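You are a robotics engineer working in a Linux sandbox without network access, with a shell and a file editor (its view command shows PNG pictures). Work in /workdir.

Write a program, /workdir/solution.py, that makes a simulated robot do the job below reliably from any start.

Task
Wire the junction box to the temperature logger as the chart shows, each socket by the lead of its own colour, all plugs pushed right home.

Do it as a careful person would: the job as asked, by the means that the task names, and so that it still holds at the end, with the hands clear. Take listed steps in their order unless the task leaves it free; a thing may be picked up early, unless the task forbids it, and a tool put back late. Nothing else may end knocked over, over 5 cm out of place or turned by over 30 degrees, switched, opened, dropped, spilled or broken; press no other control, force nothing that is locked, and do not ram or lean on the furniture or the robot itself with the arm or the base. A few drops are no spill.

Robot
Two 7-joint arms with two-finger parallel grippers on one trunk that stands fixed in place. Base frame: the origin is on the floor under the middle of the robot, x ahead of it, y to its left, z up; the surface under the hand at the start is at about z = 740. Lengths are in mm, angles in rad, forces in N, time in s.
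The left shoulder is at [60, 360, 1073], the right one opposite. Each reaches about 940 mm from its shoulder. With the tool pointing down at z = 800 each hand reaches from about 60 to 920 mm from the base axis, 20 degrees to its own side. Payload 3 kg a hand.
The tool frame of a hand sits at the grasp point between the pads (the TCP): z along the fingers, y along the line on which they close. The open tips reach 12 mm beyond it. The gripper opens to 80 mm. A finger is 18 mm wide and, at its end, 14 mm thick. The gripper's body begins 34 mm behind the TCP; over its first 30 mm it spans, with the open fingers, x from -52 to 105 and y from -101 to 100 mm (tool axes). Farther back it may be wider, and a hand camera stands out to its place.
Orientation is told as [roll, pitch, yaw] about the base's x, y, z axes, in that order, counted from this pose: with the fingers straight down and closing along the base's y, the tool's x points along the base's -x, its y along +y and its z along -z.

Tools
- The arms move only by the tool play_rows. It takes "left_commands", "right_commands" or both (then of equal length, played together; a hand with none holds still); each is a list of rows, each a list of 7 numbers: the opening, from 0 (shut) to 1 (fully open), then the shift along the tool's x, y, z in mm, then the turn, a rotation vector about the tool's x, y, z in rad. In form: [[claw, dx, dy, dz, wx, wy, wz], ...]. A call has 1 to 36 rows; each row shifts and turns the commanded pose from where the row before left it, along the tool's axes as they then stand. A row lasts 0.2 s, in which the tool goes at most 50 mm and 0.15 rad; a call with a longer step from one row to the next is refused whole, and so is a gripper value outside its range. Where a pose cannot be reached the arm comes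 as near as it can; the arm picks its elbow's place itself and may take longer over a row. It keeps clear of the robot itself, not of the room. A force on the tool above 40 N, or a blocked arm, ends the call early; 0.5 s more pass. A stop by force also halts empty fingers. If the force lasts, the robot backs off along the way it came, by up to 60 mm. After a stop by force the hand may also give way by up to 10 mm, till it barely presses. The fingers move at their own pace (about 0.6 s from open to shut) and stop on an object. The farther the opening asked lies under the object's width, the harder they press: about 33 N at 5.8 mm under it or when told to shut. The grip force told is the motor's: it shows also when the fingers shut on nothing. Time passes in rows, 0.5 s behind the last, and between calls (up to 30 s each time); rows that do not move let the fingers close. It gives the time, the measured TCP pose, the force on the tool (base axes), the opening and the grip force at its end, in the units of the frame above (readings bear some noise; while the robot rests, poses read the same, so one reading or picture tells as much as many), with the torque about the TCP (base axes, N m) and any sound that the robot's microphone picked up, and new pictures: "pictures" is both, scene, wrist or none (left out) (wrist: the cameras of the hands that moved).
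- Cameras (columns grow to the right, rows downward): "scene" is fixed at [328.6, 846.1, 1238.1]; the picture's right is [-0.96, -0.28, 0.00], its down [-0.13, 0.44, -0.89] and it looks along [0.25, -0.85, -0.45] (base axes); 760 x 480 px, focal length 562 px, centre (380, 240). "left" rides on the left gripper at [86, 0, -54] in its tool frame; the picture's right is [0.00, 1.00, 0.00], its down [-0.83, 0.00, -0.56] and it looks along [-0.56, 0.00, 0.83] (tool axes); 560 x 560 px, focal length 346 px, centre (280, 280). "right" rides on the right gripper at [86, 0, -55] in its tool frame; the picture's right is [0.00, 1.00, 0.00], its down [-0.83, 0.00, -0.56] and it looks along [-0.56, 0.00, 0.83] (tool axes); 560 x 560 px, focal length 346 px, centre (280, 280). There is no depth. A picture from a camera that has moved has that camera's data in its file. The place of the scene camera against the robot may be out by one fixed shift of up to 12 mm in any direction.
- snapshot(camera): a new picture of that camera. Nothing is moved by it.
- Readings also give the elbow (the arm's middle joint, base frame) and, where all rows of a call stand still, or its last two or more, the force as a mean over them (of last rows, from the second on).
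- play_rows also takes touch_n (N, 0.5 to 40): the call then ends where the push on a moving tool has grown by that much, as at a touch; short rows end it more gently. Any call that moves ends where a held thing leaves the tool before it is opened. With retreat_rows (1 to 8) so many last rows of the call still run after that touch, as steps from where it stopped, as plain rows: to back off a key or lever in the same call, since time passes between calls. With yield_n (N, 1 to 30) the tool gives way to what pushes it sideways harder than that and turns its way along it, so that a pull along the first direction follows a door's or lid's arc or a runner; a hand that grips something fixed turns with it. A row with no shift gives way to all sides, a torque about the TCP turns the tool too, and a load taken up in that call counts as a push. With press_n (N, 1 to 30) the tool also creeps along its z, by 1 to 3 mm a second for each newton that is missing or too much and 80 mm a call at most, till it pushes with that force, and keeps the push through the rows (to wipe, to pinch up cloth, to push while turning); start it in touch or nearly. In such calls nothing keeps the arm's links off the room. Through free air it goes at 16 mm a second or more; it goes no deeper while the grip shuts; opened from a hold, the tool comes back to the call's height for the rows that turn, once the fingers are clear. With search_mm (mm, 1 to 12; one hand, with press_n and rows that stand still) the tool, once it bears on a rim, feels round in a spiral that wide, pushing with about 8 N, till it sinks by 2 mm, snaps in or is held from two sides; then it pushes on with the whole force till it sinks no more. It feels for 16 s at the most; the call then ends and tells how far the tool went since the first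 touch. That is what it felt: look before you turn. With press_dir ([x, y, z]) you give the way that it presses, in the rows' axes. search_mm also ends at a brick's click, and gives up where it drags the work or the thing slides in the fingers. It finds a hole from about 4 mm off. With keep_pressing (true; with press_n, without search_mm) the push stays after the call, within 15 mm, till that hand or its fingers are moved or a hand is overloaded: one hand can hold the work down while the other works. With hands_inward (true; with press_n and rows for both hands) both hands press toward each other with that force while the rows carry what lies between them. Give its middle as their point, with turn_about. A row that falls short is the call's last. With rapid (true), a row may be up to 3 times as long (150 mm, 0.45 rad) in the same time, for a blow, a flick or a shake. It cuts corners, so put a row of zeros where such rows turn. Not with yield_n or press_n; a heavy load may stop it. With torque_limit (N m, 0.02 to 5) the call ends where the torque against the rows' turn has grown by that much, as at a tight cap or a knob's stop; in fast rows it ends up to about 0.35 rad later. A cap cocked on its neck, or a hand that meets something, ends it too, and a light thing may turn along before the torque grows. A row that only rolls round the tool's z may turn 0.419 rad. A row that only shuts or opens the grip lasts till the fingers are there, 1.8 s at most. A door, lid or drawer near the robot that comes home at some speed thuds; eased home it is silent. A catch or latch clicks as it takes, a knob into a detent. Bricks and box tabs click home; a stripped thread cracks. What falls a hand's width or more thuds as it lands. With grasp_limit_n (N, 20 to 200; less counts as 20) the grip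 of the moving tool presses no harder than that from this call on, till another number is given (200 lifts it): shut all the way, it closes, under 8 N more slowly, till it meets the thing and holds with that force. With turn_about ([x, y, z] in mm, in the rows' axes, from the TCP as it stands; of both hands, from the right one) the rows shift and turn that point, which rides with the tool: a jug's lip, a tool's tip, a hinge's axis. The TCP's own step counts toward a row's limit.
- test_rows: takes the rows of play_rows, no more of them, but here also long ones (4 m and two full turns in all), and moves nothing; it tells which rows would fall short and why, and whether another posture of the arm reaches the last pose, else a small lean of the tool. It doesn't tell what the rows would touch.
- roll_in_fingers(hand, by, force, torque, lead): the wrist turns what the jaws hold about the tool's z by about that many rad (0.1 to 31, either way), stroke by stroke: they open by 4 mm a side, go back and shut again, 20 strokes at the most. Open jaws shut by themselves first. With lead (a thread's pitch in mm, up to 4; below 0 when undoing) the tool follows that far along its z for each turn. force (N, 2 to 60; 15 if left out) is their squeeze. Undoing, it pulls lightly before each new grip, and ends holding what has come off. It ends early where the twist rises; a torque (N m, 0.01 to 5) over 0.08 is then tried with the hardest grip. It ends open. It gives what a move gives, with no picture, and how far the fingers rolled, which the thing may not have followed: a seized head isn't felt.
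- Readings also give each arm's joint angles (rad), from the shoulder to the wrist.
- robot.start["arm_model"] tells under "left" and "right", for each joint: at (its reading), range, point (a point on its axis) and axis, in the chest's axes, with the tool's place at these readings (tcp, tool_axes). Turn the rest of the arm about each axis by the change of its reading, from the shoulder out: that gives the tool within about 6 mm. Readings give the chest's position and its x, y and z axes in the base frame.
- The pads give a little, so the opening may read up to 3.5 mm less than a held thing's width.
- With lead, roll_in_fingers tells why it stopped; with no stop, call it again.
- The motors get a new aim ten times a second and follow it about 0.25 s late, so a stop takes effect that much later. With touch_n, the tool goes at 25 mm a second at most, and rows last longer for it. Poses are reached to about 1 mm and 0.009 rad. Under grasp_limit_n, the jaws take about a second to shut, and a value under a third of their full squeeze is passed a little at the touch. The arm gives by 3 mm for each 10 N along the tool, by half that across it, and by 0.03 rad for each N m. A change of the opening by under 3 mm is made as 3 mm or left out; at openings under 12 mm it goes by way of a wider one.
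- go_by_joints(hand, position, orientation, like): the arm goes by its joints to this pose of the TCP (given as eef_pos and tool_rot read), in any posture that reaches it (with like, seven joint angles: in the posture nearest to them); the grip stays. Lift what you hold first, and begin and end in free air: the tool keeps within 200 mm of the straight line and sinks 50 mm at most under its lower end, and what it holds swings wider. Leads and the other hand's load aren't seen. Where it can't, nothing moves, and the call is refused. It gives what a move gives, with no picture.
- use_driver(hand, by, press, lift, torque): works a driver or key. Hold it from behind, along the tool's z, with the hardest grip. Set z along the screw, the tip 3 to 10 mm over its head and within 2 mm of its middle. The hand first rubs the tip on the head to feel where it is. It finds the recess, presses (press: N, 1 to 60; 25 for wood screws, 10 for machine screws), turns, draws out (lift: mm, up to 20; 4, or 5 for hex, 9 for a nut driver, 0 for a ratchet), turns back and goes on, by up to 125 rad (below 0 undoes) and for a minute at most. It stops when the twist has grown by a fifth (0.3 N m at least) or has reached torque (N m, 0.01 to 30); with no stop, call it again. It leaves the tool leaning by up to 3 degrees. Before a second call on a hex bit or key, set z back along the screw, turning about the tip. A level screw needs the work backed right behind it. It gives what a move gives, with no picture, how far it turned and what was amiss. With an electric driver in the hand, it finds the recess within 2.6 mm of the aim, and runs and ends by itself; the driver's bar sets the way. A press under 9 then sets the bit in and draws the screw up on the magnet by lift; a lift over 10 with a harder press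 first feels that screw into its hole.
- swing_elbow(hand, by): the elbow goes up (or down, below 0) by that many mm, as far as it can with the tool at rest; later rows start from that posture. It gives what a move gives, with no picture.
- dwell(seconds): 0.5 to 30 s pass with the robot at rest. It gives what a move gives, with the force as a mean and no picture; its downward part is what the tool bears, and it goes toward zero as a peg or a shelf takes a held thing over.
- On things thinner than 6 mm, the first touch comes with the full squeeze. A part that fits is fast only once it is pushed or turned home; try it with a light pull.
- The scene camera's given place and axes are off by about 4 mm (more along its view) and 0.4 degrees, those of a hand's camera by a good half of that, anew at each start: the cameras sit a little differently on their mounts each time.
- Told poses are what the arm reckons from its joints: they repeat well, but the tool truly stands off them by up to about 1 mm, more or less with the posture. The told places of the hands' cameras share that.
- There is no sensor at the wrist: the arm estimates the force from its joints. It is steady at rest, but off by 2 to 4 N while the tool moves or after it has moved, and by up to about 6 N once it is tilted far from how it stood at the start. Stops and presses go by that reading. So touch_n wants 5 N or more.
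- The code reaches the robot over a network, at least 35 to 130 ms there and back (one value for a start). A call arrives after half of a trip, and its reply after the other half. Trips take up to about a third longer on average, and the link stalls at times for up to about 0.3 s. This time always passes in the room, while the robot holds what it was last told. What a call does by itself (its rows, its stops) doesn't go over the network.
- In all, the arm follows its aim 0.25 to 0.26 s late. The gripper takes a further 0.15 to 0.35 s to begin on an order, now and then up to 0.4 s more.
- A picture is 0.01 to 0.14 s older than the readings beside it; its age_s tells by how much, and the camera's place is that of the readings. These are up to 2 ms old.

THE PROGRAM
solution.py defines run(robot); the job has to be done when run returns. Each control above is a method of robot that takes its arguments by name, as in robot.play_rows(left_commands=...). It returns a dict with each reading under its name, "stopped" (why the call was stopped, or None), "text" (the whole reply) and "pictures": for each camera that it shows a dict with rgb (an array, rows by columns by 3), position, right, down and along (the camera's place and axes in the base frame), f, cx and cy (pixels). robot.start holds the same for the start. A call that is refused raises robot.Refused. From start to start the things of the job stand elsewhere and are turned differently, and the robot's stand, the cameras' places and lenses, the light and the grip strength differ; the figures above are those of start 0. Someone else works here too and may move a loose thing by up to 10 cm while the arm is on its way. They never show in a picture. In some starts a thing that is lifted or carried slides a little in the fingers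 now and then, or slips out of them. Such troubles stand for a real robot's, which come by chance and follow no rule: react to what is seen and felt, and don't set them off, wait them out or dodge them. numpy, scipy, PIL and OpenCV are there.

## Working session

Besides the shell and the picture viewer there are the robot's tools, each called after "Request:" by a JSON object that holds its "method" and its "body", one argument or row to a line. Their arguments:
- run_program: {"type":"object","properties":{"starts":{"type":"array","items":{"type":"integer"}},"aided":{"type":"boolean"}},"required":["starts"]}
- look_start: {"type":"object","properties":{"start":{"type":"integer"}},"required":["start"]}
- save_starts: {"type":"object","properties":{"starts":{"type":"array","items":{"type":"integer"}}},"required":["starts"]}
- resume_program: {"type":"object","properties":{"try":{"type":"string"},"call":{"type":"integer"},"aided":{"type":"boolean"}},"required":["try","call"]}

Start 0 reads:
time_s: 0.0
left_eef_pos: [577.3, 281.9, 1042.9]
left_tool_rot: [0.0, 0.0, 0.0]
left_ft_force: [0.0, 0.0, 0.0]
left_moment: [0.0, 0.0, 0.0]
left_grip_width: 80.1
left_gripper_force: 0.0
left_joint angles: [0.063, -0.042, 0.087, 2.196, 0.003, 0.988, 0.147]
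left_elbow: [128.0, 349.0, 1392.1]
right_eef_pos: [617.4, -278.4, 1076.6]
right_tool_rot: [0.003, 0.0, -0.003]
right_ft_force: [0.0, 0.0, 0.0]
right_moment: [0.0, 0.0, 0.0]
right_grip_width: 80.1
right_gripper_force: 0.1
right_joint angles: [0.079, 0.042, 0.066, 2.002, 0.0, 1.098, 0.147]
right_elbow: [155.1, -346.8, 1384.9]
chest position: [0.2, -0.2, 1073.0]
chest axes: [[1.0, 0.0004, 0.0], [-0.0004, 1.0, 0.0], [0.0, 0.0, 1.0]]
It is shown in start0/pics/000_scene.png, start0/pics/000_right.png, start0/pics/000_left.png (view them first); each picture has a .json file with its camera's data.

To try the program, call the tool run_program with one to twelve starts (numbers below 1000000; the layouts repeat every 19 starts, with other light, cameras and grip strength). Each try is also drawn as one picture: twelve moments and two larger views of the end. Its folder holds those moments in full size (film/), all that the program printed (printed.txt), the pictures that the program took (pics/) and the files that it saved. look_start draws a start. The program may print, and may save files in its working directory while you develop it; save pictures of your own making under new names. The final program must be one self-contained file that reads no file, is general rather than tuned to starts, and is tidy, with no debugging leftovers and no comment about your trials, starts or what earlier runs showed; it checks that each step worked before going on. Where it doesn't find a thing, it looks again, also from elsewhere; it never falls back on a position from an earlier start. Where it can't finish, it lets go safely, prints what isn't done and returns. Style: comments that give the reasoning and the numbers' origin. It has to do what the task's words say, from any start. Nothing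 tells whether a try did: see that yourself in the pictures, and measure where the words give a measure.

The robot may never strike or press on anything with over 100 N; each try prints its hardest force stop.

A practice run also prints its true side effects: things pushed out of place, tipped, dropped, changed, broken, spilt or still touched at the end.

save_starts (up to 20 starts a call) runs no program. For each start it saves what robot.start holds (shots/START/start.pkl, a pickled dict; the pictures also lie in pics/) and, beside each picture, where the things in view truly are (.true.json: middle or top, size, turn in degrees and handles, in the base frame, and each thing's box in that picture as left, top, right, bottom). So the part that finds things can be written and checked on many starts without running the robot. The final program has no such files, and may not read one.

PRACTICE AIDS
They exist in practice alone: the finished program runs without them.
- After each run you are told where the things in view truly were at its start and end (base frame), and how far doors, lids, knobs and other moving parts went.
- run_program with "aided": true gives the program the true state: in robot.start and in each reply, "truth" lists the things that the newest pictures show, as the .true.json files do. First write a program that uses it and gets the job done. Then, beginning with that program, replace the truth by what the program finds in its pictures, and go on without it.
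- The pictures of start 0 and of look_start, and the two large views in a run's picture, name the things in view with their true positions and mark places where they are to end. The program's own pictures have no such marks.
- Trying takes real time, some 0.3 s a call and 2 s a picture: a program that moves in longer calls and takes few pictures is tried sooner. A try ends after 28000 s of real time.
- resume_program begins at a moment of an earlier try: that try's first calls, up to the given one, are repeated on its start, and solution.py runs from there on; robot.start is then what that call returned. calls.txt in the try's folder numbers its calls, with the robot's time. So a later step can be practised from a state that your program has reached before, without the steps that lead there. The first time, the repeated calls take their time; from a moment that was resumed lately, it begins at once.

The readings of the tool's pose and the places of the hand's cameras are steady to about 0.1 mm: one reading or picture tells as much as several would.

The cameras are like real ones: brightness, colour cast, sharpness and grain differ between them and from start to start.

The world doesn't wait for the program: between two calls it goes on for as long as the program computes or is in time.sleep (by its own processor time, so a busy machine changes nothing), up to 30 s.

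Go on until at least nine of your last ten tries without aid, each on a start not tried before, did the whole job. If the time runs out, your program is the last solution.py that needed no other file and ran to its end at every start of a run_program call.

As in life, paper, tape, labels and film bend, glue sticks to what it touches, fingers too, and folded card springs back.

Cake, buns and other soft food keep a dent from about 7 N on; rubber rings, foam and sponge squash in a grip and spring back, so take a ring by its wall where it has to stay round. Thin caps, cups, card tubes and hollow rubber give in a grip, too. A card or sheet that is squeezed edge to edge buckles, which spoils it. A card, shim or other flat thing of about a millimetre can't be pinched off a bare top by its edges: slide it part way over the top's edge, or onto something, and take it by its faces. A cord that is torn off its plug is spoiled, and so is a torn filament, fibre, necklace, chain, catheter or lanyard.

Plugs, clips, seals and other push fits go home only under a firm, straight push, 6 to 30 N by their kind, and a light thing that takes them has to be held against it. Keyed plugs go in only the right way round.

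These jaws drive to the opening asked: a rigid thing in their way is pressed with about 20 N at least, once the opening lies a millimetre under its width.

```bash
cd /workdir; ls -laR . | head -50; for f in start0/pics/*.json; do echo $f; cat $f; echo; done; nproc; free -g; python3 -V
```

```text
.:
total 16
drwxr-xr-x  4 agent agent 4096 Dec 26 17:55 .
drwxr-xr-x 22 root  root  4096 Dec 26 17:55 ..
drwxr-xr-x  2 agent agent 4096 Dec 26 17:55 pics
drwxr-xr-x  3 agent agent 4096 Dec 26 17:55 start0

./pics:
total 8
drwxr-xr-x 2 agent agent 4096 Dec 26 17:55 .
drwxr-xr-x 4 agent agent 4096 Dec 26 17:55 ..

./start0:
total 12
drwxr-xr-x 3 agent agent 4096 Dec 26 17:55 .
drwxr-xr-x 4 agent agent 4096 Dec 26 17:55 ..
drwxr-xr-x 2 agent agent 4096 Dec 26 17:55 pics

./start0/pics:
total 1492
drwxr-xr-x 2 agent agent   4096 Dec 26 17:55 .
drwxr-xr-x 3 agent agent   4096 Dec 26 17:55 ..
-rw-r--r-- 1 agent agent    192 Jan  1  1970 000_left.json
-rw-r--r-- 1 agent agent 382646 Jan  1  1970 000_left.png
-rw-r--r-- 1 agent agent    191 Jan  1  1970 000_right.json
-rw-r--r-- 1 agent agent 475889 Jan  1  1970 000_right.png
-rw-r--r-- 1 agent agent    197 Jan  1  1970 000_scene.json
-rw-r--r-- 1 agent agent 640676 Jan  1  1970 000_scene.png
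start0/pics/000_left.json
{"position": [492.8, 281.3, 1097.9], "right": [0.0006, 1.0, -0.0], "down": [0.8266, -0.0004, 0.5629], "along": [0.5629, -0.0004, -0.8266], "f": 345.6, "cx": 280.0, "cy": 280.0, "age_s": 0.038}
start0/pics/000_right.json
{"position": [532.3, -278.4, 1131.9], "right": [0.0032, 1.0, 0.0026], "down": [0.827, -0.004, 0.5621], "along": [0.5621, 0.0004, -0.827], "f": 345.6, "cx": 280.0, "cy": 280.0, "age_s": 0.045}
start0/pics/000_scene.json
{"position": [328.6, 846.1, 1238.1], "right": [-0.9588, -0.2841, 0.0], "down": [-0.1291, 0.4355, -0.8909], "along": [0.2531, -0.8542, -0.4543], "f": 561.7, "cx": 380.0, "cy": 240.0, "age_s": 0.031}
2
               total        used        free      shared  buff/cache   available
Mem:               3           0           3           0           0           3
Swap:              0           0           0
Python 3.13.15
```

View /workdir/start0/pics/000_scene.png

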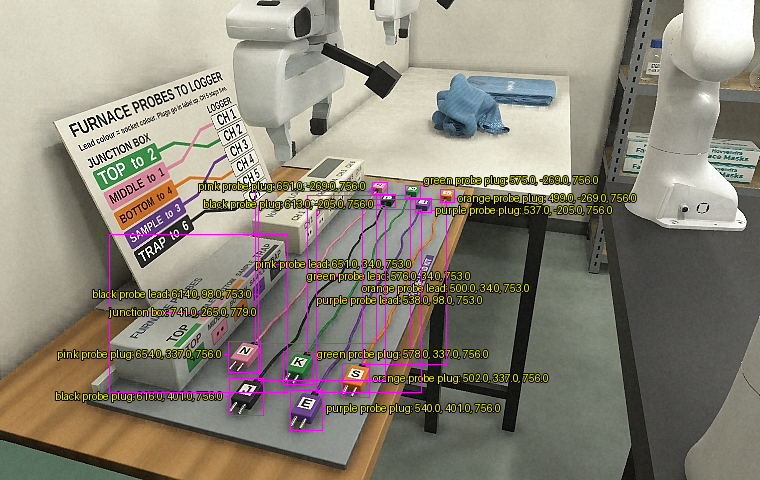

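View /workdir/start0/pics/000_right.png

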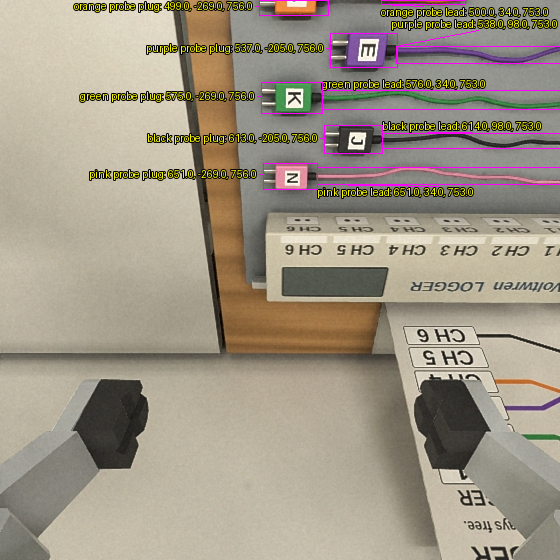

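View /workdir/start0/pics/000_left.png

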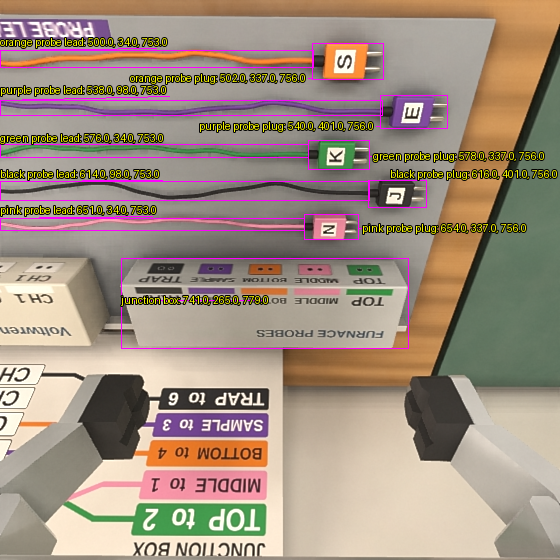

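Request:
{"method": "save_starts", "body": {
  "starts": [0,1,2,3,4,5,6,7,8,9,10,11,12,13,14,15,16,17,18]
}}

```text
shots/0: start.pkl, pics/000_scene.true.json, pics/000_right.true.json, pics/000_left.true.json
shots/1: start.pkl, pics/000_scene.true.json, pics/000_right.true.json, pics/000_left.true.json
shots/2: start.pkl, pics/000_scene.true.json, pics/000_right.true.json, pics/000_left.true.json
shots/3: start.pkl, pics/000_scene.true.json, pics/000_right.true.json, pics/000_left.true.json
shots/4: start.pkl, pics/000_scene.true.json, pics/000_right.true.json, pics/000_left.true.json
shots/5: start.pkl, pics/000_scene.true.json, pics/000_right.true.json, pics/000_left.true.json
shots/6: start.pkl, pics/000_scene.true.json, pics/000_right.true.json, pics/000_left.true.json
shots/7: start.pkl, pics/000_scene.true.json, pics/000_right.true.json, pics/000_left.true.json
shots/8: start.pkl, pics/000_scene.true.json, pics/000_right.true.json, pics/000_left.true.json
shots/9: start.pkl, pics/000_scene.true.json, pics/000_right.true.json, pics/000_left.true.json
shots/10: start.pkl, pics/000_scene.true.json, pics/000_right.true.json, pics/000_left.true.json
shots/11: start.pkl, pics/000_scene.true.json, pics/000_right.true.json, pics/000_left.true.json
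shots/12: start.pkl, pics/000_scene.true.json, pics/000_right.true.json, pics/000_left.true.json
shots/13: start.pkl, pics/000_scene.true.json, pics/000_right.true.json, pics/000_left.true.json
shots/14: start.pkl, pics/000_scene.true.json, pics/000_right.true.json, pics/000_left.true.json
shots/15: start.pkl, pics/000_scene.true.json, pics/000_right.true.json, pics/000_left.true.json
shots/16: start.pkl, pics/000_scene.true.json, pics/000_right.true.json, pics/000_left.true.json
shots/17: start.pkl, pics/000_scene.true.json, pics/000_right.true.json, pics/000_left.true.json
shots/18: start.pkl, pics/000_scene.true.json, pics/000_right.true.json, pics/000_left.true.json
```

```bash
cd /workdir; ls -R shots/0; cat shots/0/pics/000_scene.true.json; echo; cat shots/0/pics/000_right.true.json; python3 -c "
import pickle
d=pickle.load(open('shots/0/start.pkl','rb'))
for k,v in d.items():
    if k=='pictures':
        for c,p in v.items(): print(c,{a:(b if a!='rgb' else b.shape) for a,b in p.items()})
    else: print(k,repr(v))
"; pip list 2>/dev/null; fc-list | head
```

```text
shots/0:
pics
start.pkl

shots/0/pics:
000_left.json
000_left.png
000_left.true.json
000_right.json
000_right.png
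000_right.true.json
000_scene.json
000_scene.png
000_scene.true.json
{"time_s": 0.0, "things": [{"name": "green probe lead", "centre": [576.0, 34.0, 753.0], "corners": [[578.0, 309.0, 756.0], [575.0, -241.0, 756.0], [575.0, -241.0, 756.0], [578.0, 309.0, 756.0]], "top_z": 756.0, "box": [307, 195, 410, 353]}, {"name": "green probe plug", "centre": [578.0, 337.0, 756.0], "size": [25.0, 13.0, 58.0], "yaw": 0.0, "tilt": 90, "foot_top_z": [750.0, 763.0], "box": [283, 351, 313, 384]}, {"name": "green probe plug", "centre": [575.0, -269.0, 756.0], "size": [25.0, 13.0, 58.0], "yaw": 180.0, "tilt": 90, "foot_top_z": [750.0, 763.0], "box": [405, 185, 420, 198]}, {"name": "pink probe lead", "centre": [651.0, 34.0, 753.0], "corners": [[654.0, 309.0, 756.0], [651.0, -241.0, 756.0], [651.0, -241.0, 756.0], [654.0, 309.0, 756.0]], "top_z": 756.0, "box": [255, 191, 376, 343]}, {"name": "pink probe plug", "centre": [654.0, 337.0, 756.0], "size": [25.0, 13.0, 58.0], "yaw": 0.0, "tilt": 90, "foot_top_z": [750.0, 763.0], "box": [228, 341, 260, 372]}, {"name": "pink probe plug", "centre": [651.0, -269.0, 756.0], "size": [25.0, 13.0, 58.0], "yaw": 180.0, "tilt": 90, "foot_top_z": [750.0, 763.0], "box": [372, 182, 387, 194]}, {"name": "orange probe lead", "centre": [500.0, 34.0, 753.0], "corners": [[502.0, 309.0, 756.0], [499.0, -241.0, 756.0], [499.0, -241.0, 756.0], [502.0, 309.0, 756.0]], "top_z": 756.0, "box": [362, 199, 446, 364]}, {"name": "orange probe plug", "centre": [502.0, 337.0, 756.0], "size": [25.0, 13.0, 58.0], "yaw": 0.0, "tilt": 90, "foot_top_z": [750.0, 763.0], "box": [342, 363, 369, 397]}, {"name": "orange probe plug", "centre": [499.0, -269.0, 756.0], "size": [25.0, 13.0, 58.0], "yaw": 180.0, "tilt": 90, "foot_top_z": [750.0, 763.0], "box": [440, 189, 454, 202]}, {"name": "purple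 probe lead", "centre": [538.0, 98.0, 753.0], "corners": [[540.0, 373.0, 756.0], [537.0, -177.0, 756.0], [537.0, -177.0, 756.0], [540.0, 373.0, 756.0]], "top_z": 756.0, "box": [316, 209, 421, 392]}, {"name": "purple probe plug", "centre": [540.0, 401.0, 756.0], "size": [25.0, 13.0, 58.0], "yaw": 0.0, "tilt": 90, "foot_top_z": [750.0, 763.0], "box": [290, 390, 322, 430]}, {"name": "purple probe plug", "centre": [537.0, -205.0, 756.0], "size": [25.0, 13.0, 58.0], "yaw": 180.0, "tilt": 90, "foot_top_z": [750.0, 763.0], "box": [415, 198, 431, 212]}, {"name": "black probe lead", "centre": [614.0, 98.0, 753.0], "corners": [[616.0, 373.0, 756.0], [613.0, -177.0, 756.0], [613.0, -177.0, 756.0], [616.0, 373.0, 756.0]], "top_z": 756.0, "box": [258, 205, 385, 380]}, {"name": "black probe plug", "centre": [616.0, 401.0, 756.0], "size": [25.0, 13.0, 58.0], "yaw": 0.0, "tilt": 90, "foot_top_z": [750.0, 763.0], "box": [229, 378, 263, 415]}, {"name": "black probe plug", "centre": [613.0, -205.0, 756.0], "size": [25.0, 13.0, 58.0], "yaw": 180.0, "tilt": 90, "foot_top_z": [750.0, 763.0], "box": [380, 194, 395, 207]}, {"name": "junction box", "centre": [741.0, 265.0, 779.0], "size": [300.0, 90.0, 58.0], "yaw": -90.0, "tilt": 0, "foot_top_z": [750.0, 808.0], "box": [109, 234, 287, 392]}]}
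{"time_s": 0.0, "things": [{"name": "green probe lead", "centre": [576.0, 34.0, 753.0], "corners": [[578.0, 309.0, 756.0], [575.0, -241.0, 756.0], [575.0, -241.0, 756.0], [578.0, 309.0, 756.0]], "top_z": 756.0, "box": [322, 90, 560, 109]}, {"name": "green probe plug", "centre": [578.0, 337.0, 756.0], "size": [25.0, 13.0, 58.0], "yaw": 0.0, "tilt": 90, "foot_top_z": [750.0, 763.0]}, {"name": "green probe plug", "centre": [575.0, -269.0, 756.0], "size": [25.0, 13.0, 58.0], "yaw": 180.0, "tilt": 90, "foot_top_z": [750.0, 763.0], "box": [261, 82, 322, 113]}, {"name": "pink probe lead", "centre": [651.0, 34.0, 753.0], "corners": [[654.0, 309.0, 756.0], [651.0, -241.0, 756.0], [651.0, -241.0, 756.0], [654.0, 309.0, 756.0]], "top_z": 756.0, "box": [317, 167, 560, 184]}, {"name": "pink probe plug", "centre": [654.0, 337.0, 756.0], "size": [25.0, 13.0, 58.0], "yaw": 0.0, "tilt": 90, "foot_top_z": [750.0, 763.0]}, {"name": "pink probe plug", "centre": [651.0, -269.0, 756.0], "size": [25.0, 13.0, 58.0], "yaw": 180.0, "tilt": 90, "foot_top_z": [750.0, 763.0], "box": [263, 163, 317, 189]}, {"name": "orange probe lead", "centre": [500.0, 34.0, 753.0], "corners": [[502.0, 309.0, 756.0], [499.0, -241.0, 756.0], [499.0, -241.0, 756.0], [502.0, 309.0, 756.0]], "top_z": 756.0, "box": [381, 0, 465, 4]}, {"name": "orange probe plug", "centre": [502.0, 337.0, 756.0], "size": [25.0, 13.0, 58.0], "yaw": 0.0, "tilt": 90, "foot_top_z": [750.0, 763.0]}, {"name": "orange probe plug", "centre": [499.0, -269.0, 756.0], "size": [25.0, 13.0, 58.0], "yaw": 180.0, "tilt": 90, "foot_top_z": [750.0, 763.0], "box": [259, 0, 328, 15]}, {"name": "purple probe lead", "centre": [538.0, 98.0, 753.0], "corners": [[540.0, 373.0, 756.0], [537.0, -177.0, 756.0], [537.0, -177.0, 756.0], [540.0, 373.0, 756.0]], "top_z":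 756.0, "box": [396, 46, 560, 63]}, {"name": "purple probe plug", "centre": [540.0, 401.0, 756.0], "size": [25.0, 13.0, 58.0], "yaw": 0.0, "tilt": 90, "foot_top_z": [750.0, 763.0]}, {"name": "purple probe plug", "centre": [537.0, -205.0, 756.0], "size": [25.0, 13.0, 58.0], "yaw": 180.0, "tilt": 90, "foot_top_z": [750.0, 763.0], "box": [330, 33, 397, 67]}, {"name": "black probe lead", "centre": [614.0, 98.0, 753.0], "corners": [[616.0, 373.0, 756.0], [613.0, -177.0, 756.0], [613.0, -177.0, 756.0], [616.0, 373.0, 756.0]], "top_z": 756.0, "box": [382, 133, 560, 148]}, {"name": "black probe plug", "centre": [616.0, 401.0, 756.0], "size": [25.0, 13.0, 58.0], "yaw": 0.0, "tilt": 90, "foot_top_z": [750.0, 763.0]}, {"name": "black probe plug", "centre": [613.0, -205.0, 756.0], "size": [25.0, 13.0, 58.0], "yaw": 180.0, "tilt": 90, "foot_top_z": [750.0, 763.0], "box": [324, 125, 382, 153]}, {"name": "junction box", "centre": [741.0, 265.0, 779.0], "size": [300.0, 90.0, 58.0], "yaw": -90.0, "tilt": 0, "foot_top_z": [750.0, 808.0]}]}stopped None
text 'time_s: 0.0\nleft_eef_pos: [577.3, 281.9, 1042.9]\nleft_tool_rot: [0.0, 0.0, 0.0]\nleft_ft_force: [0.0, 0.0, 0.0]\nleft_moment: [0.0, 0.0, 0.0]\nleft_grip_width: 80.1\nleft_gripper_force: 0.0\nleft_joint angles: [0.063, -0.042, 0.087, 2.196, 0.003, 0.988, 0.147]\nleft_elbow: [128.0, 349.0, 1392.1]\nright_eef_pos: [617.4, -278.4, 1076.6]\nright_tool_rot: [0.003, 0.0, -0.003]\nright_ft_force: [0.0, 0.0, 0.0]\nright_moment: [0.0, 0.0, 0.0]\nright_grip_width: 80.1\nright_gripper_force: 0.1\nright_joint angles: [0.079, 0.042, 0.066, 2.002, 0.0, 1.098, 0.147]\nright_elbow: [155.1, -346.8, 1384.9]\nchest position: [0.2, -0.2, 1073.0]\nchest axes: [[1.0, 0.0004, 0.0], [-0.0004, 1.0, 0.0], [0.0, 0.0, 1.0]]'
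time_s 0.0
left_eef_pos [577.3, 281.9, 1042.9]
left_tool_rot [0.0, 0.0, 0.0]
left_ft_force [0.0, 0.0, 0.0]
left_moment [0.0, 0.0, 0.0]
left_grip_width 80.1
left_gripper_force 0.0
left_joint angles [0.063, -0.042, 0.087, 2.196, 0.003, 0.988, 0.147]
left_elbow [128.0, 349.0, 1392.1]
right_eef_pos [617.4, -278.4, 1076.6]
right_tool_rot [0.003, 0.0, -0.003]
right_ft_force [0.0, 0.0, 0.0]
right_moment [0.0, 0.0, 0.0]
right_grip_width 80.1
right_gripper_force 0.1
right_joint angles [0.079, 0.042, 0.066, 2.002, 0.0, 1.098, 0.147]
right_elbow [155.1, -346.8, 1384.9]
chest position [0.2, -0.2, 1073.0]
chest axes [[1.0, 0.0004, 0.0], [-0.0004, 1.0, 0.0], [0.0, 0.0, 1.0]]
scene {'position': array([ 328.6,  846.1, 1238.1]), 'right': array([-0.9588, -0.2841,  0.    ]), 'down': array([-0.1291,  0.4355, -0.8909]), 'along': array([ 0.2531, -0.8542, -0.4543]), 'f': 561.7, 'cx': 380.0, 'cy': 240.0, 'age_s': 0.031, 'rgb': (480, 760, 3)}
right {'position': array([ 532.3, -278.4, 1131.9]), 'right': array([0.0032, 1.    , 0.0026]), 'down': array([ 0.827 , -0.004 ,  0.5621]), 'along': array([ 5.621e-01,  4.000e-04, -8.270e-01]), 'f': 345.6, 'cx': 280.0, 'cy': 280.0, 'age_s': 0.045, 'rgb': (560, 560, 3)}
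left {'position': array([ 492.8,  281.3, 1097.9]), 'right': array([ 6.e-04,  1.e+00, -0.e+00]), 'down': array([ 8.266e-01, -4.000e-04,  5.629e-01]), 'along': array([ 5.629e-01, -4.000e-04, -8.266e-01]), 'f': 345.6, 'cx': 280.0, 'cy': 280.0, 'age_s': 0.038, 'rgb': (560, 560, 3)}
arm_model {'left': {'at': [0.06248, -0.04259, 0.08727, 2.19545, 0.00367, 0.98821, 0.14713], 'range': [[-2.86234, 2.86234], [-1.72788, 1.72788], [-2.86234, 2.86234], [0.10472, 3.03687], [-2.86234, 2.86234], [-0.57596, 3.12414], [-3.64774, 2.07694]], 'point': [[60.0, 360.0, 0.0], [60.0, 360.0, 0.0], [46.6, 360.8, 315.7], [128.1, 348.5, 319.2], [490.2, 294.5, 177.0], [490.2, 294.5, 177.0], [577.2, 281.6, 70.0]], 'axis': [[0.0, 0.0, -1.0], [0.0625, 0.998, 0.0], [0.0425, -0.0027, -0.9991], [0.1492, 0.9888, 0.0037], [-0.8262, 0.1226, 0.5499], [0.1471, 0.9891, 0.0006], [-0.0004, -0.0006, 1.0]], 'slides': [False, False, False, False, False, False, False], 'tcp': [577.3, 281.6, -30.0], 'tool_axes': [[-1.0, 0.0005, -0.0004], [0.0005, 1.0, 0.0006], [0.0004, 0.0006, -1.0]]}, 'right': {'at': [0.07889, 0.04276, 0.06562, 2.00154, 0.00052, 1.09729, 0.14748], 'range': [[-2.86234, 2.86234], [-1.72788, 1.72788], [-2.86234, 2.86234], [0.10472, 3.03687], [-2.86234, 2.86234], [-0.57596, 3.12414], [-3.64774, 2.07694]], 'point': [[60.0, -360.0, 0.0], [60.0, -360.0, 0.0], [73.4, -358.9, 315.7], [155.0, -347.1, 312.2], [530.4, -292.2, 210.6], [530.4, -292.2, 210.6], [617.5, -279.2, 103.6]], 'axis': [[0.0, 0.0, 1.0], [-0.0787, 0.9969, 0.0], [0.0426, 0.0034, 0.9991], [-0.144, 0.9896, 0.0028], [0.8806, 0.1294, -0.4558], [-0.1437, 0.9896, 0.0033], [-0.0003, 0.0033, -1.0]], 'slides': [False, False, False, False, False, False, False], 'tcp': [617.4, -278.8, 3.6], 'tool_axes': [[-1.0, 0.0033, 0.0003], [0.0033, 1.0, 0.0033], [-0.0003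, 0.0033, -1.0]]}}bash: fc-list: command not found
```

```bash
cd /workdir; mkdir -p v; cat > mont.py <<'E'
import sys
from PIL import Image, ImageDraw
def mont(files,out,cols,scale=1.0,labels=None):
    ims=[Image.open(f).convert('RGB') if isinstance(f,str) else f for f in files]
    w=max(i.width for i in ims);h=max(i.height for i in ims)
    w=int(w*scale);h=int(h*scale)
    rows=(len(ims)+cols-1)//cols
    M=Image.new('RGB',(w*cols,h*rows))
    for k,i in enumerate(ims):
        i=i.resize((int(i.width*scale),int(i.height*scale)),Image.LANCZOS)
        d=ImageDraw.Draw(i); d.text((3,3),str(labels[k] if labels else (files[k] if isinstance(files[k],str) else k))[-40:],fill=(255,0,0))
        M.paste(i,(k%cols*w,k//cols*h))
    M.save(out)
if __name__=='__main__':
    mont(sys.argv[4:],sys.argv[1],int(sys.argv[2]),float(sys.argv[3]))
E
python3 mont.py v/s0.png 2 1 shots/{0,1,2,3,4,5}/pics/000_scene.png
python3 mont.py v/s1.png 2 1 shots/{6,7,8,9,10,11}/pics/000_scene.png
python3 mont.py v/s2.png 2 1 shots/{12,13,14,15,16,17,18}/pics/000_scene.png
python3 - <<'E'
import json,pickle
for s in range(19):
    d=pickle.load(open(f'shots/{s}/start.pkl','rb'))
    T={}
    print(s,d['left_eef_pos'],d['right_eef_pos'],d['chest position'],d['pictures']['scene']['position'],d['pictures']['left']['f'],d['pictures']['right']['f'])
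    t=json.load(open(f'shots/{s}/pics/000_scene.true.json'))
    for x in t['things']:
        if 'lead' in x['name']: continue
        print('    ',x['name'],x['centre'],x.get('size'),x.get('yaw'),x.get('tilt'))
E
```

```text
0 [577.3, 281.9, 1042.9] [617.4, -278.4, 1076.6] [0.2, -0.2, 1073.0] [ 328.6  846.1 1238.1] 345.6 345.6
     green probe plug [578.0, 337.0, 756.0] [25.0, 13.0, 58.0] 0.0 90
     green probe plug [575.0, -269.0, 756.0] [25.0, 13.0, 58.0] 180.0 90
     pink probe plug [654.0, 337.0, 756.0] [25.0, 13.0, 58.0] 0.0 90
     pink probe plug [651.0, -269.0, 756.0] [25.0, 13.0, 58.0] 180.0 90
     orange probe plug [502.0, 337.0, 756.0] [25.0, 13.0, 58.0] 0.0 90
     orange probe plug [499.0, -269.0, 756.0] [25.0, 13.0, 58.0] 180.0 90
     purple probe plug [540.0, 401.0, 756.0] [25.0, 13.0, 58.0] 0.0 90
     purple probe plug [537.0, -205.0, 756.0] [25.0, 13.0, 58.0] 180.0 90
     black probe plug [616.0, 401.0, 756.0] [25.0, 13.0, 58.0] 0.0 90
     black probe plug [613.0, -205.0, 756.0] [25.0, 13.0, 58.0] 180.0 90
     junction box [741.0, 265.0, 779.0] [300.0, 90.0, 58.0] -90.0 0
1 [532.1, 212.5, 1068.7] [556.6, -258.3, 1118.9] [-0.0, -0.1, 1073.0] [ 486.3   88.9 1789.6] 345.6 345.6
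     green probe plug [683.0, 326.0, 756.0] [25.0, 13.0, 58.0] 0.0 90
     green probe plug [681.0, -279.0, 756.0] [25.0, 13.0, 58.0] 180.0 90
     pink probe plug [759.0, 326.0, 756.0] [25.0, 13.0, 58.0] 0.0 90
     pink probe plug [757.0, -280.0, 756.0] [25.0, 13.0, 58.0] 180.0 90
     orange probe plug [607.0, 327.0, 756.0] [25.0, 13.0, 58.0] 0.0 90
     orange probe plug [605.0, -279.0, 756.0] [25.0, 13.0, 58.0] 180.0 90
     purple probe plug [645.0, 391.0, 756.0] [25.0, 13.0, 58.0] 0.0 90
     purple probe plug [643.0, -215.0, 756.0] [25.0, 13.0, 58.0] 180.0 90
     black probe plug [721.0, 390.0, 756.0] [25.0, 13.0, 58.0] 0.0 90
     black probe plug [719.0, -216.0, 756.0] [25.0, 13.0, 58.0] 180.0 90
2 [458.8, 255.5, 1039.7] [662.2, -200.0, 1118.4] [-0.0, -0.1, 1072.9] [ 227.4 -642.1 1359.1] 345.6 345.6
     green probe plug [576.0, 314.0, 756.0] [25.0, 13.0, 58.0] 1.0 90
     green probe plug [583.0, -292.0, 756.0] [25.0, 13.0, 58.0] -179.0 90
     pink probe plug [652.0, 315.0, 756.0] [25.0, 13.0, 58.0] 1.0 90
     pink probe plug [659.0, -291.0, 756.0] [25.0, 13.0, 58.0] -179.0 90
     orange probe plug [500.0, 313.0, 756.0] [25.0, 13.0, 58.0] 1.0 90
     orange probe plug [507.0, -293.0, 756.0] [25.0, 13.0, 58.0] -179.0 90
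     purple probe plug [537.0, 378.0, 756.0] [25.0, 13.0, 58.0] 1.0 90
     purple probe plug [544.0, -228.0, 756.0] [25.0, 13.0, 58.0] -179.0 90
     black probe plug [613.0, 378.0, 756.0] [25.0, 13.0, 58.0] 1.0 90
     black probe plug [620.0, -227.0, 756.0] [25.0, 13.0, 58.0] -179.0 90
     temperature logger [745.0, -138.0, 779.0] [355.0, 90.0, 58.0] -89.0 0
3 [449.7, 265.9, 1112.0] [564.6, -254.6, 1074.7] [-0.1, 0.0, 1073.0] [ 238.9  674.6 1473.9] 345.6 345.6
     green probe plug [577.0, 338.0, 756.0] [25.0, 13.0, 58.0] 0.0 90
     green probe plug [579.0, -268.0, 756.0] [25.0, 13.0, 58.0] -180.0 90
     pink probe plug [653.0, 339.0, 756.0] [25.0, 13.0, 58.0] 0.0 90
     pink probe plug [655.0, -267.0, 756.0] [25.0, 13.0, 58.0] -180.0 90
     orange probe plug [501.0, 338.0, 756.0] [25.0, 13.0, 58.0] 0.0 90
     orange probe plug [503.0, -268.0, 756.0] [25.0, 13.0, 58.0] -180.0 90
     purple probe plug [539.0, 402.0, 756.0] [25.0, 13.0, 58.0] 0.0 90
     purple probe plug [541.0, -204.0, 756.0] [25.0, 13.0, 58.0] -180.0 90
     black probe plug [615.0, 402.0, 756.0] [25.0, 13.0, 58.0] 0.0 90
     black probe plug [617.0, -203.0, 756.0] [25.0, 13.0, 58.0] -180.0 90
     temperature logger [743.0, -115.0, 779.0] [355.0, 90.0, 58.0] -90.0 0
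4 [456.2, 253.3, 1066.7] [652.9, -157.9, 1053.0] [0.1, 0.1, 1073.1] [ 392.7  253.1 1773.5] 345.6 345.6
     green probe plug [638.0, 396.0, 756.0] [25.0, 13.0, 58.0] 0.0 90
     green probe plug [638.0, -210.0, 756.0] [25.0, 13.0, 58.0] -180.0 90
     pink probe plug [714.0, 396.0, 756.0] [25.0, 13.0, 58.0] 0.0 90
     pink probe plug [714.0, -210.0, 756.0] [25.0, 13.0, 58.0] 180.0 90
     orange probe plug [562.0, 396.0, 756.0] [25.0, 13.0, 58.0] 0.0 90
     orange probe plug [562.0, -210.0, 756.0] [25.0, 13.0, 58.0] -180.0 90
     purple probe plug [600.0, 460.0, 756.0] [25.0, 13.0, 58.0] 0.0 90
     purple probe plug [600.0, -146.0, 756.0] [25.0, 13.0, 58.0] -180.0 90
     black probe plug [676.0, 460.0, 756.0] [25.0, 13.0, 58.0] 0.0 90
     black probe plug [676.0, -146.0, 756.0] [25.0, 13.0, 58.0] -180.0 90
     temperature logger [802.0, -58.0, 779.0] [355.0, 90.0, 58.0] -90.0 0
5 [461.5, 273.3, 1040.4] [578.6, -172.0, 1078.0] [0.2, 0.1, 1073.1] [ 380.   886.2 1159. ] 345.6 345.6
     green probe plug [579.0, 337.0, 756.0] [25.0, 13.0, 58.0] 1.0 90
     green probe plug [586.0, -268.0, 756.0] [25.0, 13.0, 58.0] -179.0 90
     pink probe plug [655.0, 338.0, 756.0] [25.0, 13.0, 58.0] 1.0 90
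     pink probe plug [662.0, -268.0, 756.0] [25.0, 13.0, 58.0] -179.0 90
     orange probe plug [503.0, 337.0, 756.0] [25.0, 13.0, 58.0] 1.0 90
     orange probe plug [510.0, -269.0, 756.0] [25.0, 13.0, 58.0] -179.0 90
     purple probe plug [541.0, 401.0, 756.0] [25.0, 13.0, 58.0] 1.0 90
     purple probe plug [547.0, -205.0, 756.0] [25.0, 13.0, 58.0] -179.0 90
     black probe plug [617.0, 402.0, 756.0] [25.0, 13.0, 58.0] 1.0 90
     black probe plug [623.0, -204.0, 756.0] [25.0, 13.0, 58.0] -179.0 90
     temperature logger [748.0, -114.0, 779.0] [355.0, 90.0, 58.0] -89.0 0
6 [611.3, 230.5, 1018.5] [592.8, -181.1, 1061.9] [-0.1, -0.1, 1072.9] [ 478.4  220.8 1778.3] 345.6 345.6
     green probe plug [688.0, 346.0, 756.0] [25.0, 13.0, 58.0] 0.0 90
     green probe plug [688.0, -260.0, 756.0] [25.0, 13.0, 58.0] -180.0 90
     pink probe plug [764.0, 346.0, 756.0] [25.0, 13.0, 58.0] 0.0 90
     pink probe plug [764.0, -260.0, 756.0] [25.0, 13.0, 58.0] -180.0 90
     orange probe plug [612.0, 346.0, 756.0] [25.0, 13.0, 58.0] 0.0 90
     orange probe plug [612.0, -260.0, 756.0] [25.0, 13.0, 58.0] -180.0 90
     purple probe plug [650.0, 410.0, 756.0] [25.0, 13.0, 58.0] 0.0 90
     purple probe plug [650.0, -196.0, 756.0] [25.0, 13.0, 58.0] -180.0 90
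     black probe plug [726.0, 410.0, 756.0] [25.0, 13.0, 58.0] 0.0 90
     black probe plug [726.0, -196.0, 756.0] [25.0, 13.0, 58.0] -180.0 90
     junction box [852.0, 275.0, 779.0] [300.0, 90.0, 58.0] -90.0 0
7 [633.6, 272.6, 1088.7] [570.9, -206.2, 1057.7] [-0.1, 0.0, 1073.1] [ 293.7   -4.9 1749.8] 345.6 345.6
     green probe plug [638.0, 346.0, 756.0] [25.0, 13.0, 58.0] 0.0 90
     green probe plug [638.0, -260.0, 756.0] [25.0, 13.0, 58.0] -180.0 90
     pink probe plug [714.0, 346.0, 756.0] [25.0, 13.0, 58.0] 0.0 90
     pink probe plug [714.0, -260.0, 756.0] [25.0, 13.0, 58.0] -180.0 90
     orange probe plug [562.0, 346.0, 756.0] [25.0, 13.0, 58.0] 0.0 90
     orange probe plug [562.0, -260.0, 756.0] [25.0, 13.0, 58.0] -180.0 90
     purple probe plug [600.0, 410.0, 756.0] [25.0, 13.0, 58.0] 0.0 90
     purple probe plug [600.0, -196.0, 756.0] [25.0, 13.0, 58.0] -180.0 90
     black probe plug [676.0, 410.0, 756.0] [25.0, 13.0, 58.0] 0.0 90
     black probe plug [676.0, -196.0, 756.0] [25.0, 13.0, 58.0] -180.0 90
     junction box [802.0, 275.0, 779.0] [300.0, 90.0, 58.0] -90.0 0
8 [533.8, 291.1, 1023.8] [539.7, -126.8, 1087.9] [-0.1, -0.1, 1072.9] [ 504.   300.9 1786.1] 345.6 345.6
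     green probe plug [688.0, 446.0, 756.0] [25.0, 13.0, 58.0] 0.0 90
     green probe plug [688.0, -160.0, 756.0] [25.0, 13.0, 58.0] -180.0 90
     pink probe plug [764.0, 446.0, 756.0] [25.0, 13.0, 58.0] 0.0 90
     pink probe plug [764.0, -160.0, 756.0] [25.0, 13.0, 58.0] 180.0 90
     orange probe plug [612.0, 446.0, 756.0] [25.0, 13.0, 58.0] 0.0 90
     orange probe plug [612.0, -160.0, 756.0] [25.0, 13.0, 58.0] -180.0 90
     purple probe plug [650.0, 510.0, 756.0] [25.0, 13.0, 58.0] 0.0 90
     purple probe plug [650.0, -96.0, 756.0] [25.0, 13.0, 58.0] -180.0 90
     black probe plug [726.0, 510.0, 756.0] [25.0, 13.0, 58.0] 0.0 90
     black probe plug [726.0, -96.0, 756.0] [25.0, 13.0, 58.0] -180.0 90
9 [595.6, 262.8, 1039.9] [549.4, -180.3, 1095.1] [-0.0, -0.1, 1073.1] [ 379.4 -172.6 1754.1] 345.6 345.6
     green probe plug [588.0, 346.0, 756.0] [25.0, 13.0, 58.0] 0.0 90
     green probe plug [588.0, -260.0, 756.0] [25.0, 13.0, 58.0] -180.0 90
     pink probe plug [664.0, 346.0, 756.0] [25.0, 13.0, 58.0] 0.0 90
     pink probe plug [664.0, -260.0, 756.0] [25.0, 13.0, 58.0] -180.0 90
     orange probe plug [512.0, 346.0, 756.0] [25.0, 13.0, 58.0] 0.0 90
     orange probe plug [512.0, -260.0, 756.0] [25.0, 13.0, 58.0] -180.0 90
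     purple probe plug [550.0, 410.0, 756.0] [25.0, 13.0, 58.0] 0.0 90
     purple probe plug [550.0, -196.0, 756.0] [25.0, 13.0, 58.0] -180.0 90
     black probe plug [626.0, 410.0, 756.0] [25.0, 13.0, 58.0] 0.0 90
     black probe plug [626.0, -196.0, 756.0] [25.0, 13.0, 58.0] -180.0 90
     junction box [752.0, 275.0, 779.0] [300.0, 90.0, 58.0] -90.0 0
10 [573.5, 311.7, 1023.2] [600.2, -276.1, 1055.2] [0.1, 0.1, 1072.9] [ 445.1  -91.9 1777.3] 345.6 345.6
     green probe plug [638.0, 346.0, 756.0] [25.0, 13.0, 58.0] 0.0 90
     green probe plug [638.0, -260.0, 756.0] [25.0, 13.0, 58.0] -180.0 90
     pink probe plug [714.0, 346.0, 756.0] [25.0, 13.0, 58.0] 0.0 90
     pink probe plug [714.0, -260.0, 756.0] [25.0, 13.0, 58.0] -180.0 90
     orange probe plug [562.0, 346.0, 756.0] [25.0, 13.0, 58.0] 0.0 90
     orange probe plug [562.0, -260.0, 756.0] [25.0, 13.0, 58.0] -180.0 90
     purple probe plug [600.0, 410.0, 756.0] [25.0, 13.0, 58.0] 0.0 90
     purple probe plug [600.0, -196.0, 756.0] [25.0, 13.0, 58.0] -180.0 90
     black probe plug [676.0, 410.0, 756.0] [25.0, 13.0, 58.0] 0.0 90
     black probe plug [676.0, -196.0, 756.0] [25.0, 13.0, 58.0] -180.0 90
     junction box [802.0, 275.0, 779.0] [300.0, 90.0, 58.0] -90.0 0
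11 [450.9, 349.6, 1032.2] [480.1, -71.0, 1017.2] [0.2, 0.0, 1073.2] [ 496.6  168.3 1794.1] 345.6 345.6
     green probe plug [688.0, 446.0, 756.0] [25.0, 13.0, 58.0] 0.0 90
     green probe plug [688.0, -160.0, 756.0] [25.0, 13.0, 58.0] -180.0 90
     pink probe plug [764.0, 446.0, 756.0] [25.0, 13.0, 58.0] 0.0 90
     pink probe plug [764.0, -160.0, 756.0] [25.0, 13.0, 58.0] -180.0 90
     orange probe plug [612.0, 446.0, 756.0] [25.0, 13.0, 58.0] 0.0 90
     orange probe plug [612.0, -160.0, 756.0] [25.0, 13.0, 58.0] -180.0 90
     purple probe plug [650.0, 510.0, 756.0] [25.0, 13.0, 58.0] 0.0 90
     purple probe plug [650.0, -96.0, 756.0] [25.0, 13.0, 58.0] -180.0 90
     black probe plug [726.0, 510.0, 756.0] [25.0, 13.0, 58.0] 0.0 90
     black probe plug [726.0, -96.0, 756.0] [25.0, 13.0, 58.0] -180.0 90
     temperature logger [852.0, -7.0, 779.0] [355.0, 90.0, 58.0] -90.0 0
12 [527.6, 304.1, 1055.1] [587.8, -254.9, 1069.0] [-0.1, -0.1, 1072.9] [ 395.8  788.9 1407.9] 345.6 345.6
     green probe plug [588.0, 346.0, 756.0] [25.0, 13.0, 58.0] 0.0 90
     green probe plug [588.0, -260.0, 756.0] [25.0, 13.0, 58.0] -180.0 90
     pink probe plug [664.0, 346.0, 756.0] [25.0, 13.0, 58.0] 0.0 90
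     pink probe plug [664.0, -260.0, 756.0] [25.0, 13.0, 58.0] -180.0 90
     orange probe plug [512.0, 346.0, 756.0] [25.0, 13.0, 58.0] 0.0 90
     orange probe plug [512.0, -260.0, 756.0] [25.0, 13.0, 58.0] -180.0 90
     purple probe plug [550.0, 410.0, 756.0] [25.0, 13.0, 58.0] 0.0 90
     purple probe plug [550.0, -196.0, 756.0] [25.0, 13.0, 58.0] -180.0 90
     black probe plug [626.0, 410.0, 756.0] [25.0, 13.0, 58.0] 0.0 90
     black probe plug [626.0, -196.0, 756.0] [25.0, 13.0, 58.0] -180.0 90
     junction box [752.0, 275.0, 779.0] [300.0, 90.0, 58.0] -90.0 0
13 [467.6, 277.1, 1017.1] [544.9, -186.9, 1119.3] [-0.0, -0.1, 1073.0] [ 215.7 1059.6 1574.6] 345.6 345.6
     green probe plug [588.0, 346.0, 756.0] [25.0, 13.0, 58.0] 0.0 90
     green probe plug [588.0, -260.0, 756.0] [25.0, 13.0, 58.0] -180.0 90
     pink probe plug [664.0, 346.0, 756.0] [25.0, 13.0, 58.0] 0.0 90
     pink probe plug [664.0, -260.0, 756.0] [25.0, 13.0, 58.0] 180.0 90
     orange probe plug [512.0, 346.0, 756.0] [25.0, 13.0, 58.0] 0.0 90
     orange probe plug [512.0, -260.0, 756.0] [25.0, 13.0, 58.0] -180.0 90
     purple probe plug [550.0, 410.0, 756.0] [25.0, 13.0, 58.0] 0.0 90
     purple probe plug [550.0, -196.0, 756.0] [25.0, 13.0, 58.0] -180.0 90
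     black probe plug [626.0, 410.0, 756.0] [25.0, 13.0, 58.0] 0.0 90
     black probe plug [626.0, -196.0, 756.0] [25.0, 13.0, 58.0] -180.0 90
     junction box [752.0, 275.0, 779.0] [300.0, 90.0, 58.0] -90.0 0
14 [515.1, 219.2, 1088.0] [607.1, -175.4, 1022.8] [-0.1, -0.0, 1073.0] [ 375.3  676.9 1540.3] 345.6 345.6
     green probe plug [588.0, 346.0, 756.0] [25.0, 13.0, 58.0] 0.0 90
     green probe plug [588.0, -260.0, 756.0] [25.0, 13.0, 58.0] -180.0 90
     pink probe plug [664.0, 346.0, 756.0] [25.0, 13.0, 58.0] 0.0 90
     pink probe plug [664.0, -260.0, 756.0] [25.0, 13.0, 58.0] -180.0 90
     orange probe plug [512.0, 346.0, 756.0] [25.0, 13.0, 58.0] 0.0 90
     orange probe plug [512.0, -260.0, 756.0] [25.0, 13.0, 58.0] -180.0 90
     purple probe plug [550.0, 410.0, 756.0] [25.0, 13.0, 58.0] 0.0 90
     purple probe plug [550.0, -196.0, 756.0] [25.0, 13.0, 58.0] -180.0 90
     black probe plug [626.0, 410.0, 756.0] [25.0, 13.0, 58.0] 0.0 90
     black probe plug [626.0, -196.0, 756.0] [25.0, 13.0, 58.0] -180.0 90
     temperature logger [752.0, -107.0, 779.0] [355.0, 90.0, 58.0] -90.0 0
15 [486.5, 226.5, 1054.7] [563.9, -141.7, 1058.3] [0.0, 0.1, 1072.9] [ 396.3  199.3 1785. ] 345.6 345.6
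     green probe plug [588.0, 346.0, 756.0] [25.0, 13.0, 58.0] 0.0 90
     green probe plug [588.0, -260.0, 756.0] [25.0, 13.0, 58.0] -180.0 90
     pink probe plug [664.0, 346.0, 756.0] [25.0, 13.0, 58.0] 0.0 90
     pink probe plug [664.0, -260.0, 756.0] [25.0, 13.0, 58.0] -180.0 90
     orange probe plug [512.0, 346.0, 756.0] [25.0, 13.0, 58.0] 0.0 90
     orange probe plug [512.0, -260.0, 756.0] [25.0, 13.0, 58.0] -180.0 90
     purple probe plug [550.0, 410.0, 756.0] [25.0, 13.0, 58.0] 0.0 90
     purple probe plug [550.0, -196.0, 756.0] [25.0, 13.0, 58.0] -180.0 90
     black probe plug [626.0, 410.0, 756.0] [25.0, 13.0, 58.0] 0.0 90
     black probe plug [626.0, -196.0, 756.0] [25.0, 13.0, 58.0] -180.0 90
     temperature logger [752.0, -107.0, 779.0] [355.0, 90.0, 58.0] -90.0 0
16 [587.1, 299.7, 1018.7] [537.7, -139.9, 1084.2] [0.0, 0.0, 1072.8] [ 274.1 1102.8 1532.1] 345.6 345.6
     green probe plug [588.0, 346.0, 756.0] [25.0, 13.0, 58.0] 0.0 90
     green probe plug [588.0, -260.0, 756.0] [25.0, 13.0, 58.0] -180.0 90
     pink probe plug [664.0, 346.0, 756.0] [25.0, 13.0, 58.0] 0.0 90
     pink probe plug [664.0, -260.0, 756.0] [25.0, 13.0, 58.0] -180.0 90
     orange probe plug [512.0, 346.0, 756.0] [25.0, 13.0, 58.0] 0.0 90
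     orange probe plug [512.0, -260.0, 756.0] [25.0, 13.0, 58.0] -180.0 90
     purple probe plug [550.0, 410.0, 756.0] [25.0, 13.0, 58.0] 0.0 90
     purple probe plug [550.0, -196.0, 756.0] [25.0, 13.0, 58.0] -180.0 90
     black probe plug [626.0, 410.0, 756.0] [25.0, 13.0, 58.0] 0.0 90
     black probe plug [626.0, -196.0, 756.0] [25.0, 13.0, 58.0] -180.0 90
     junction box [752.0, 275.0, 779.0] [300.0, 90.0, 58.0] -90.0 0
17 [521.6, 248.4, 1111.7] [543.5, -212.4, 1045.4] [0.0, -0.1, 1073.1] [ 388.2  812.4 1367.1] 345.6 345.6
     green probe plug [588.0, 346.0, 756.0] [25.0, 13.0, 58.0] 0.0 90
     green probe plug [588.0, -260.0, 756.0] [25.0, 13.0, 58.0] -180.0 90
     pink probe plug [664.0, 346.0, 756.0] [25.0, 13.0, 58.0] 0.0 90
     pink probe plug [664.0, -260.0, 756.0] [25.0, 13.0, 58.0] -180.0 90
     orange probe plug [512.0, 346.0, 756.0] [25.0, 13.0, 58.0] 0.0 90
     orange probe plug [512.0, -260.0, 756.0] [25.0, 13.0, 58.0] -180.0 90
     purple probe plug [550.0, 410.0, 756.0] [25.0, 13.0, 58.0] 0.0 90
     purple probe plug [550.0, -196.0, 756.0] [25.0, 13.0, 58.0] -180.0 90
     black probe plug [626.0, 410.0, 756.0] [25.0, 13.0, 58.0] 0.0 90
     black probe plug [626.0, -196.0, 756.0] [25.0, 13.0, 58.0] -180.0 90
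     temperature logger [752.0, -107.0, 779.0] [355.0, 90.0, 58.0] -90.0 0
18 [497.4, 294.9, 1033.8] [642.6, -219.4, 1086.3] [0.1, -0.0, 1073.1] [ 334.4  -99.7 1763. ] 345.6 345.6
     green probe plug [588.0, 346.0, 756.0] [25.0, 13.0, 58.0] 0.0 90
     green probe plug [588.0, -260.0, 756.0] [25.0, 13.0, 58.0] -180.0 90
     pink probe plug [664.0, 346.0, 756.0] [25.0, 13.0, 58.0] 0.0 90
     pink probe plug [664.0, -260.0, 756.0] [25.0, 13.0, 58.0] -180.0 90
     orange probe plug [512.0, 346.0, 756.0] [25.0, 13.0, 58.0] 0.0 90
     orange probe plug [512.0, -260.0, 756.0] [25.0, 13.0, 58.0] -180.0 90
     purple probe plug [550.0, 410.0, 756.0] [25.0, 13.0, 58.0] 0.0 90
     purple probe plug [550.0, -196.0, 756.0] [25.0, 13.0, 58.0] -180.0 90
     black probe plug [626.0, 410.0, 756.0] [25.0, 13.0, 58.0] 0.0 90
     black probe plug [626.0, -196.0, 756.0] [25.0, 13.0, 58.0] -180.0 90
     temperature logger [752.0, -107.0, 779.0] [355.0, 90.0, 58.0] -90.0 0
```

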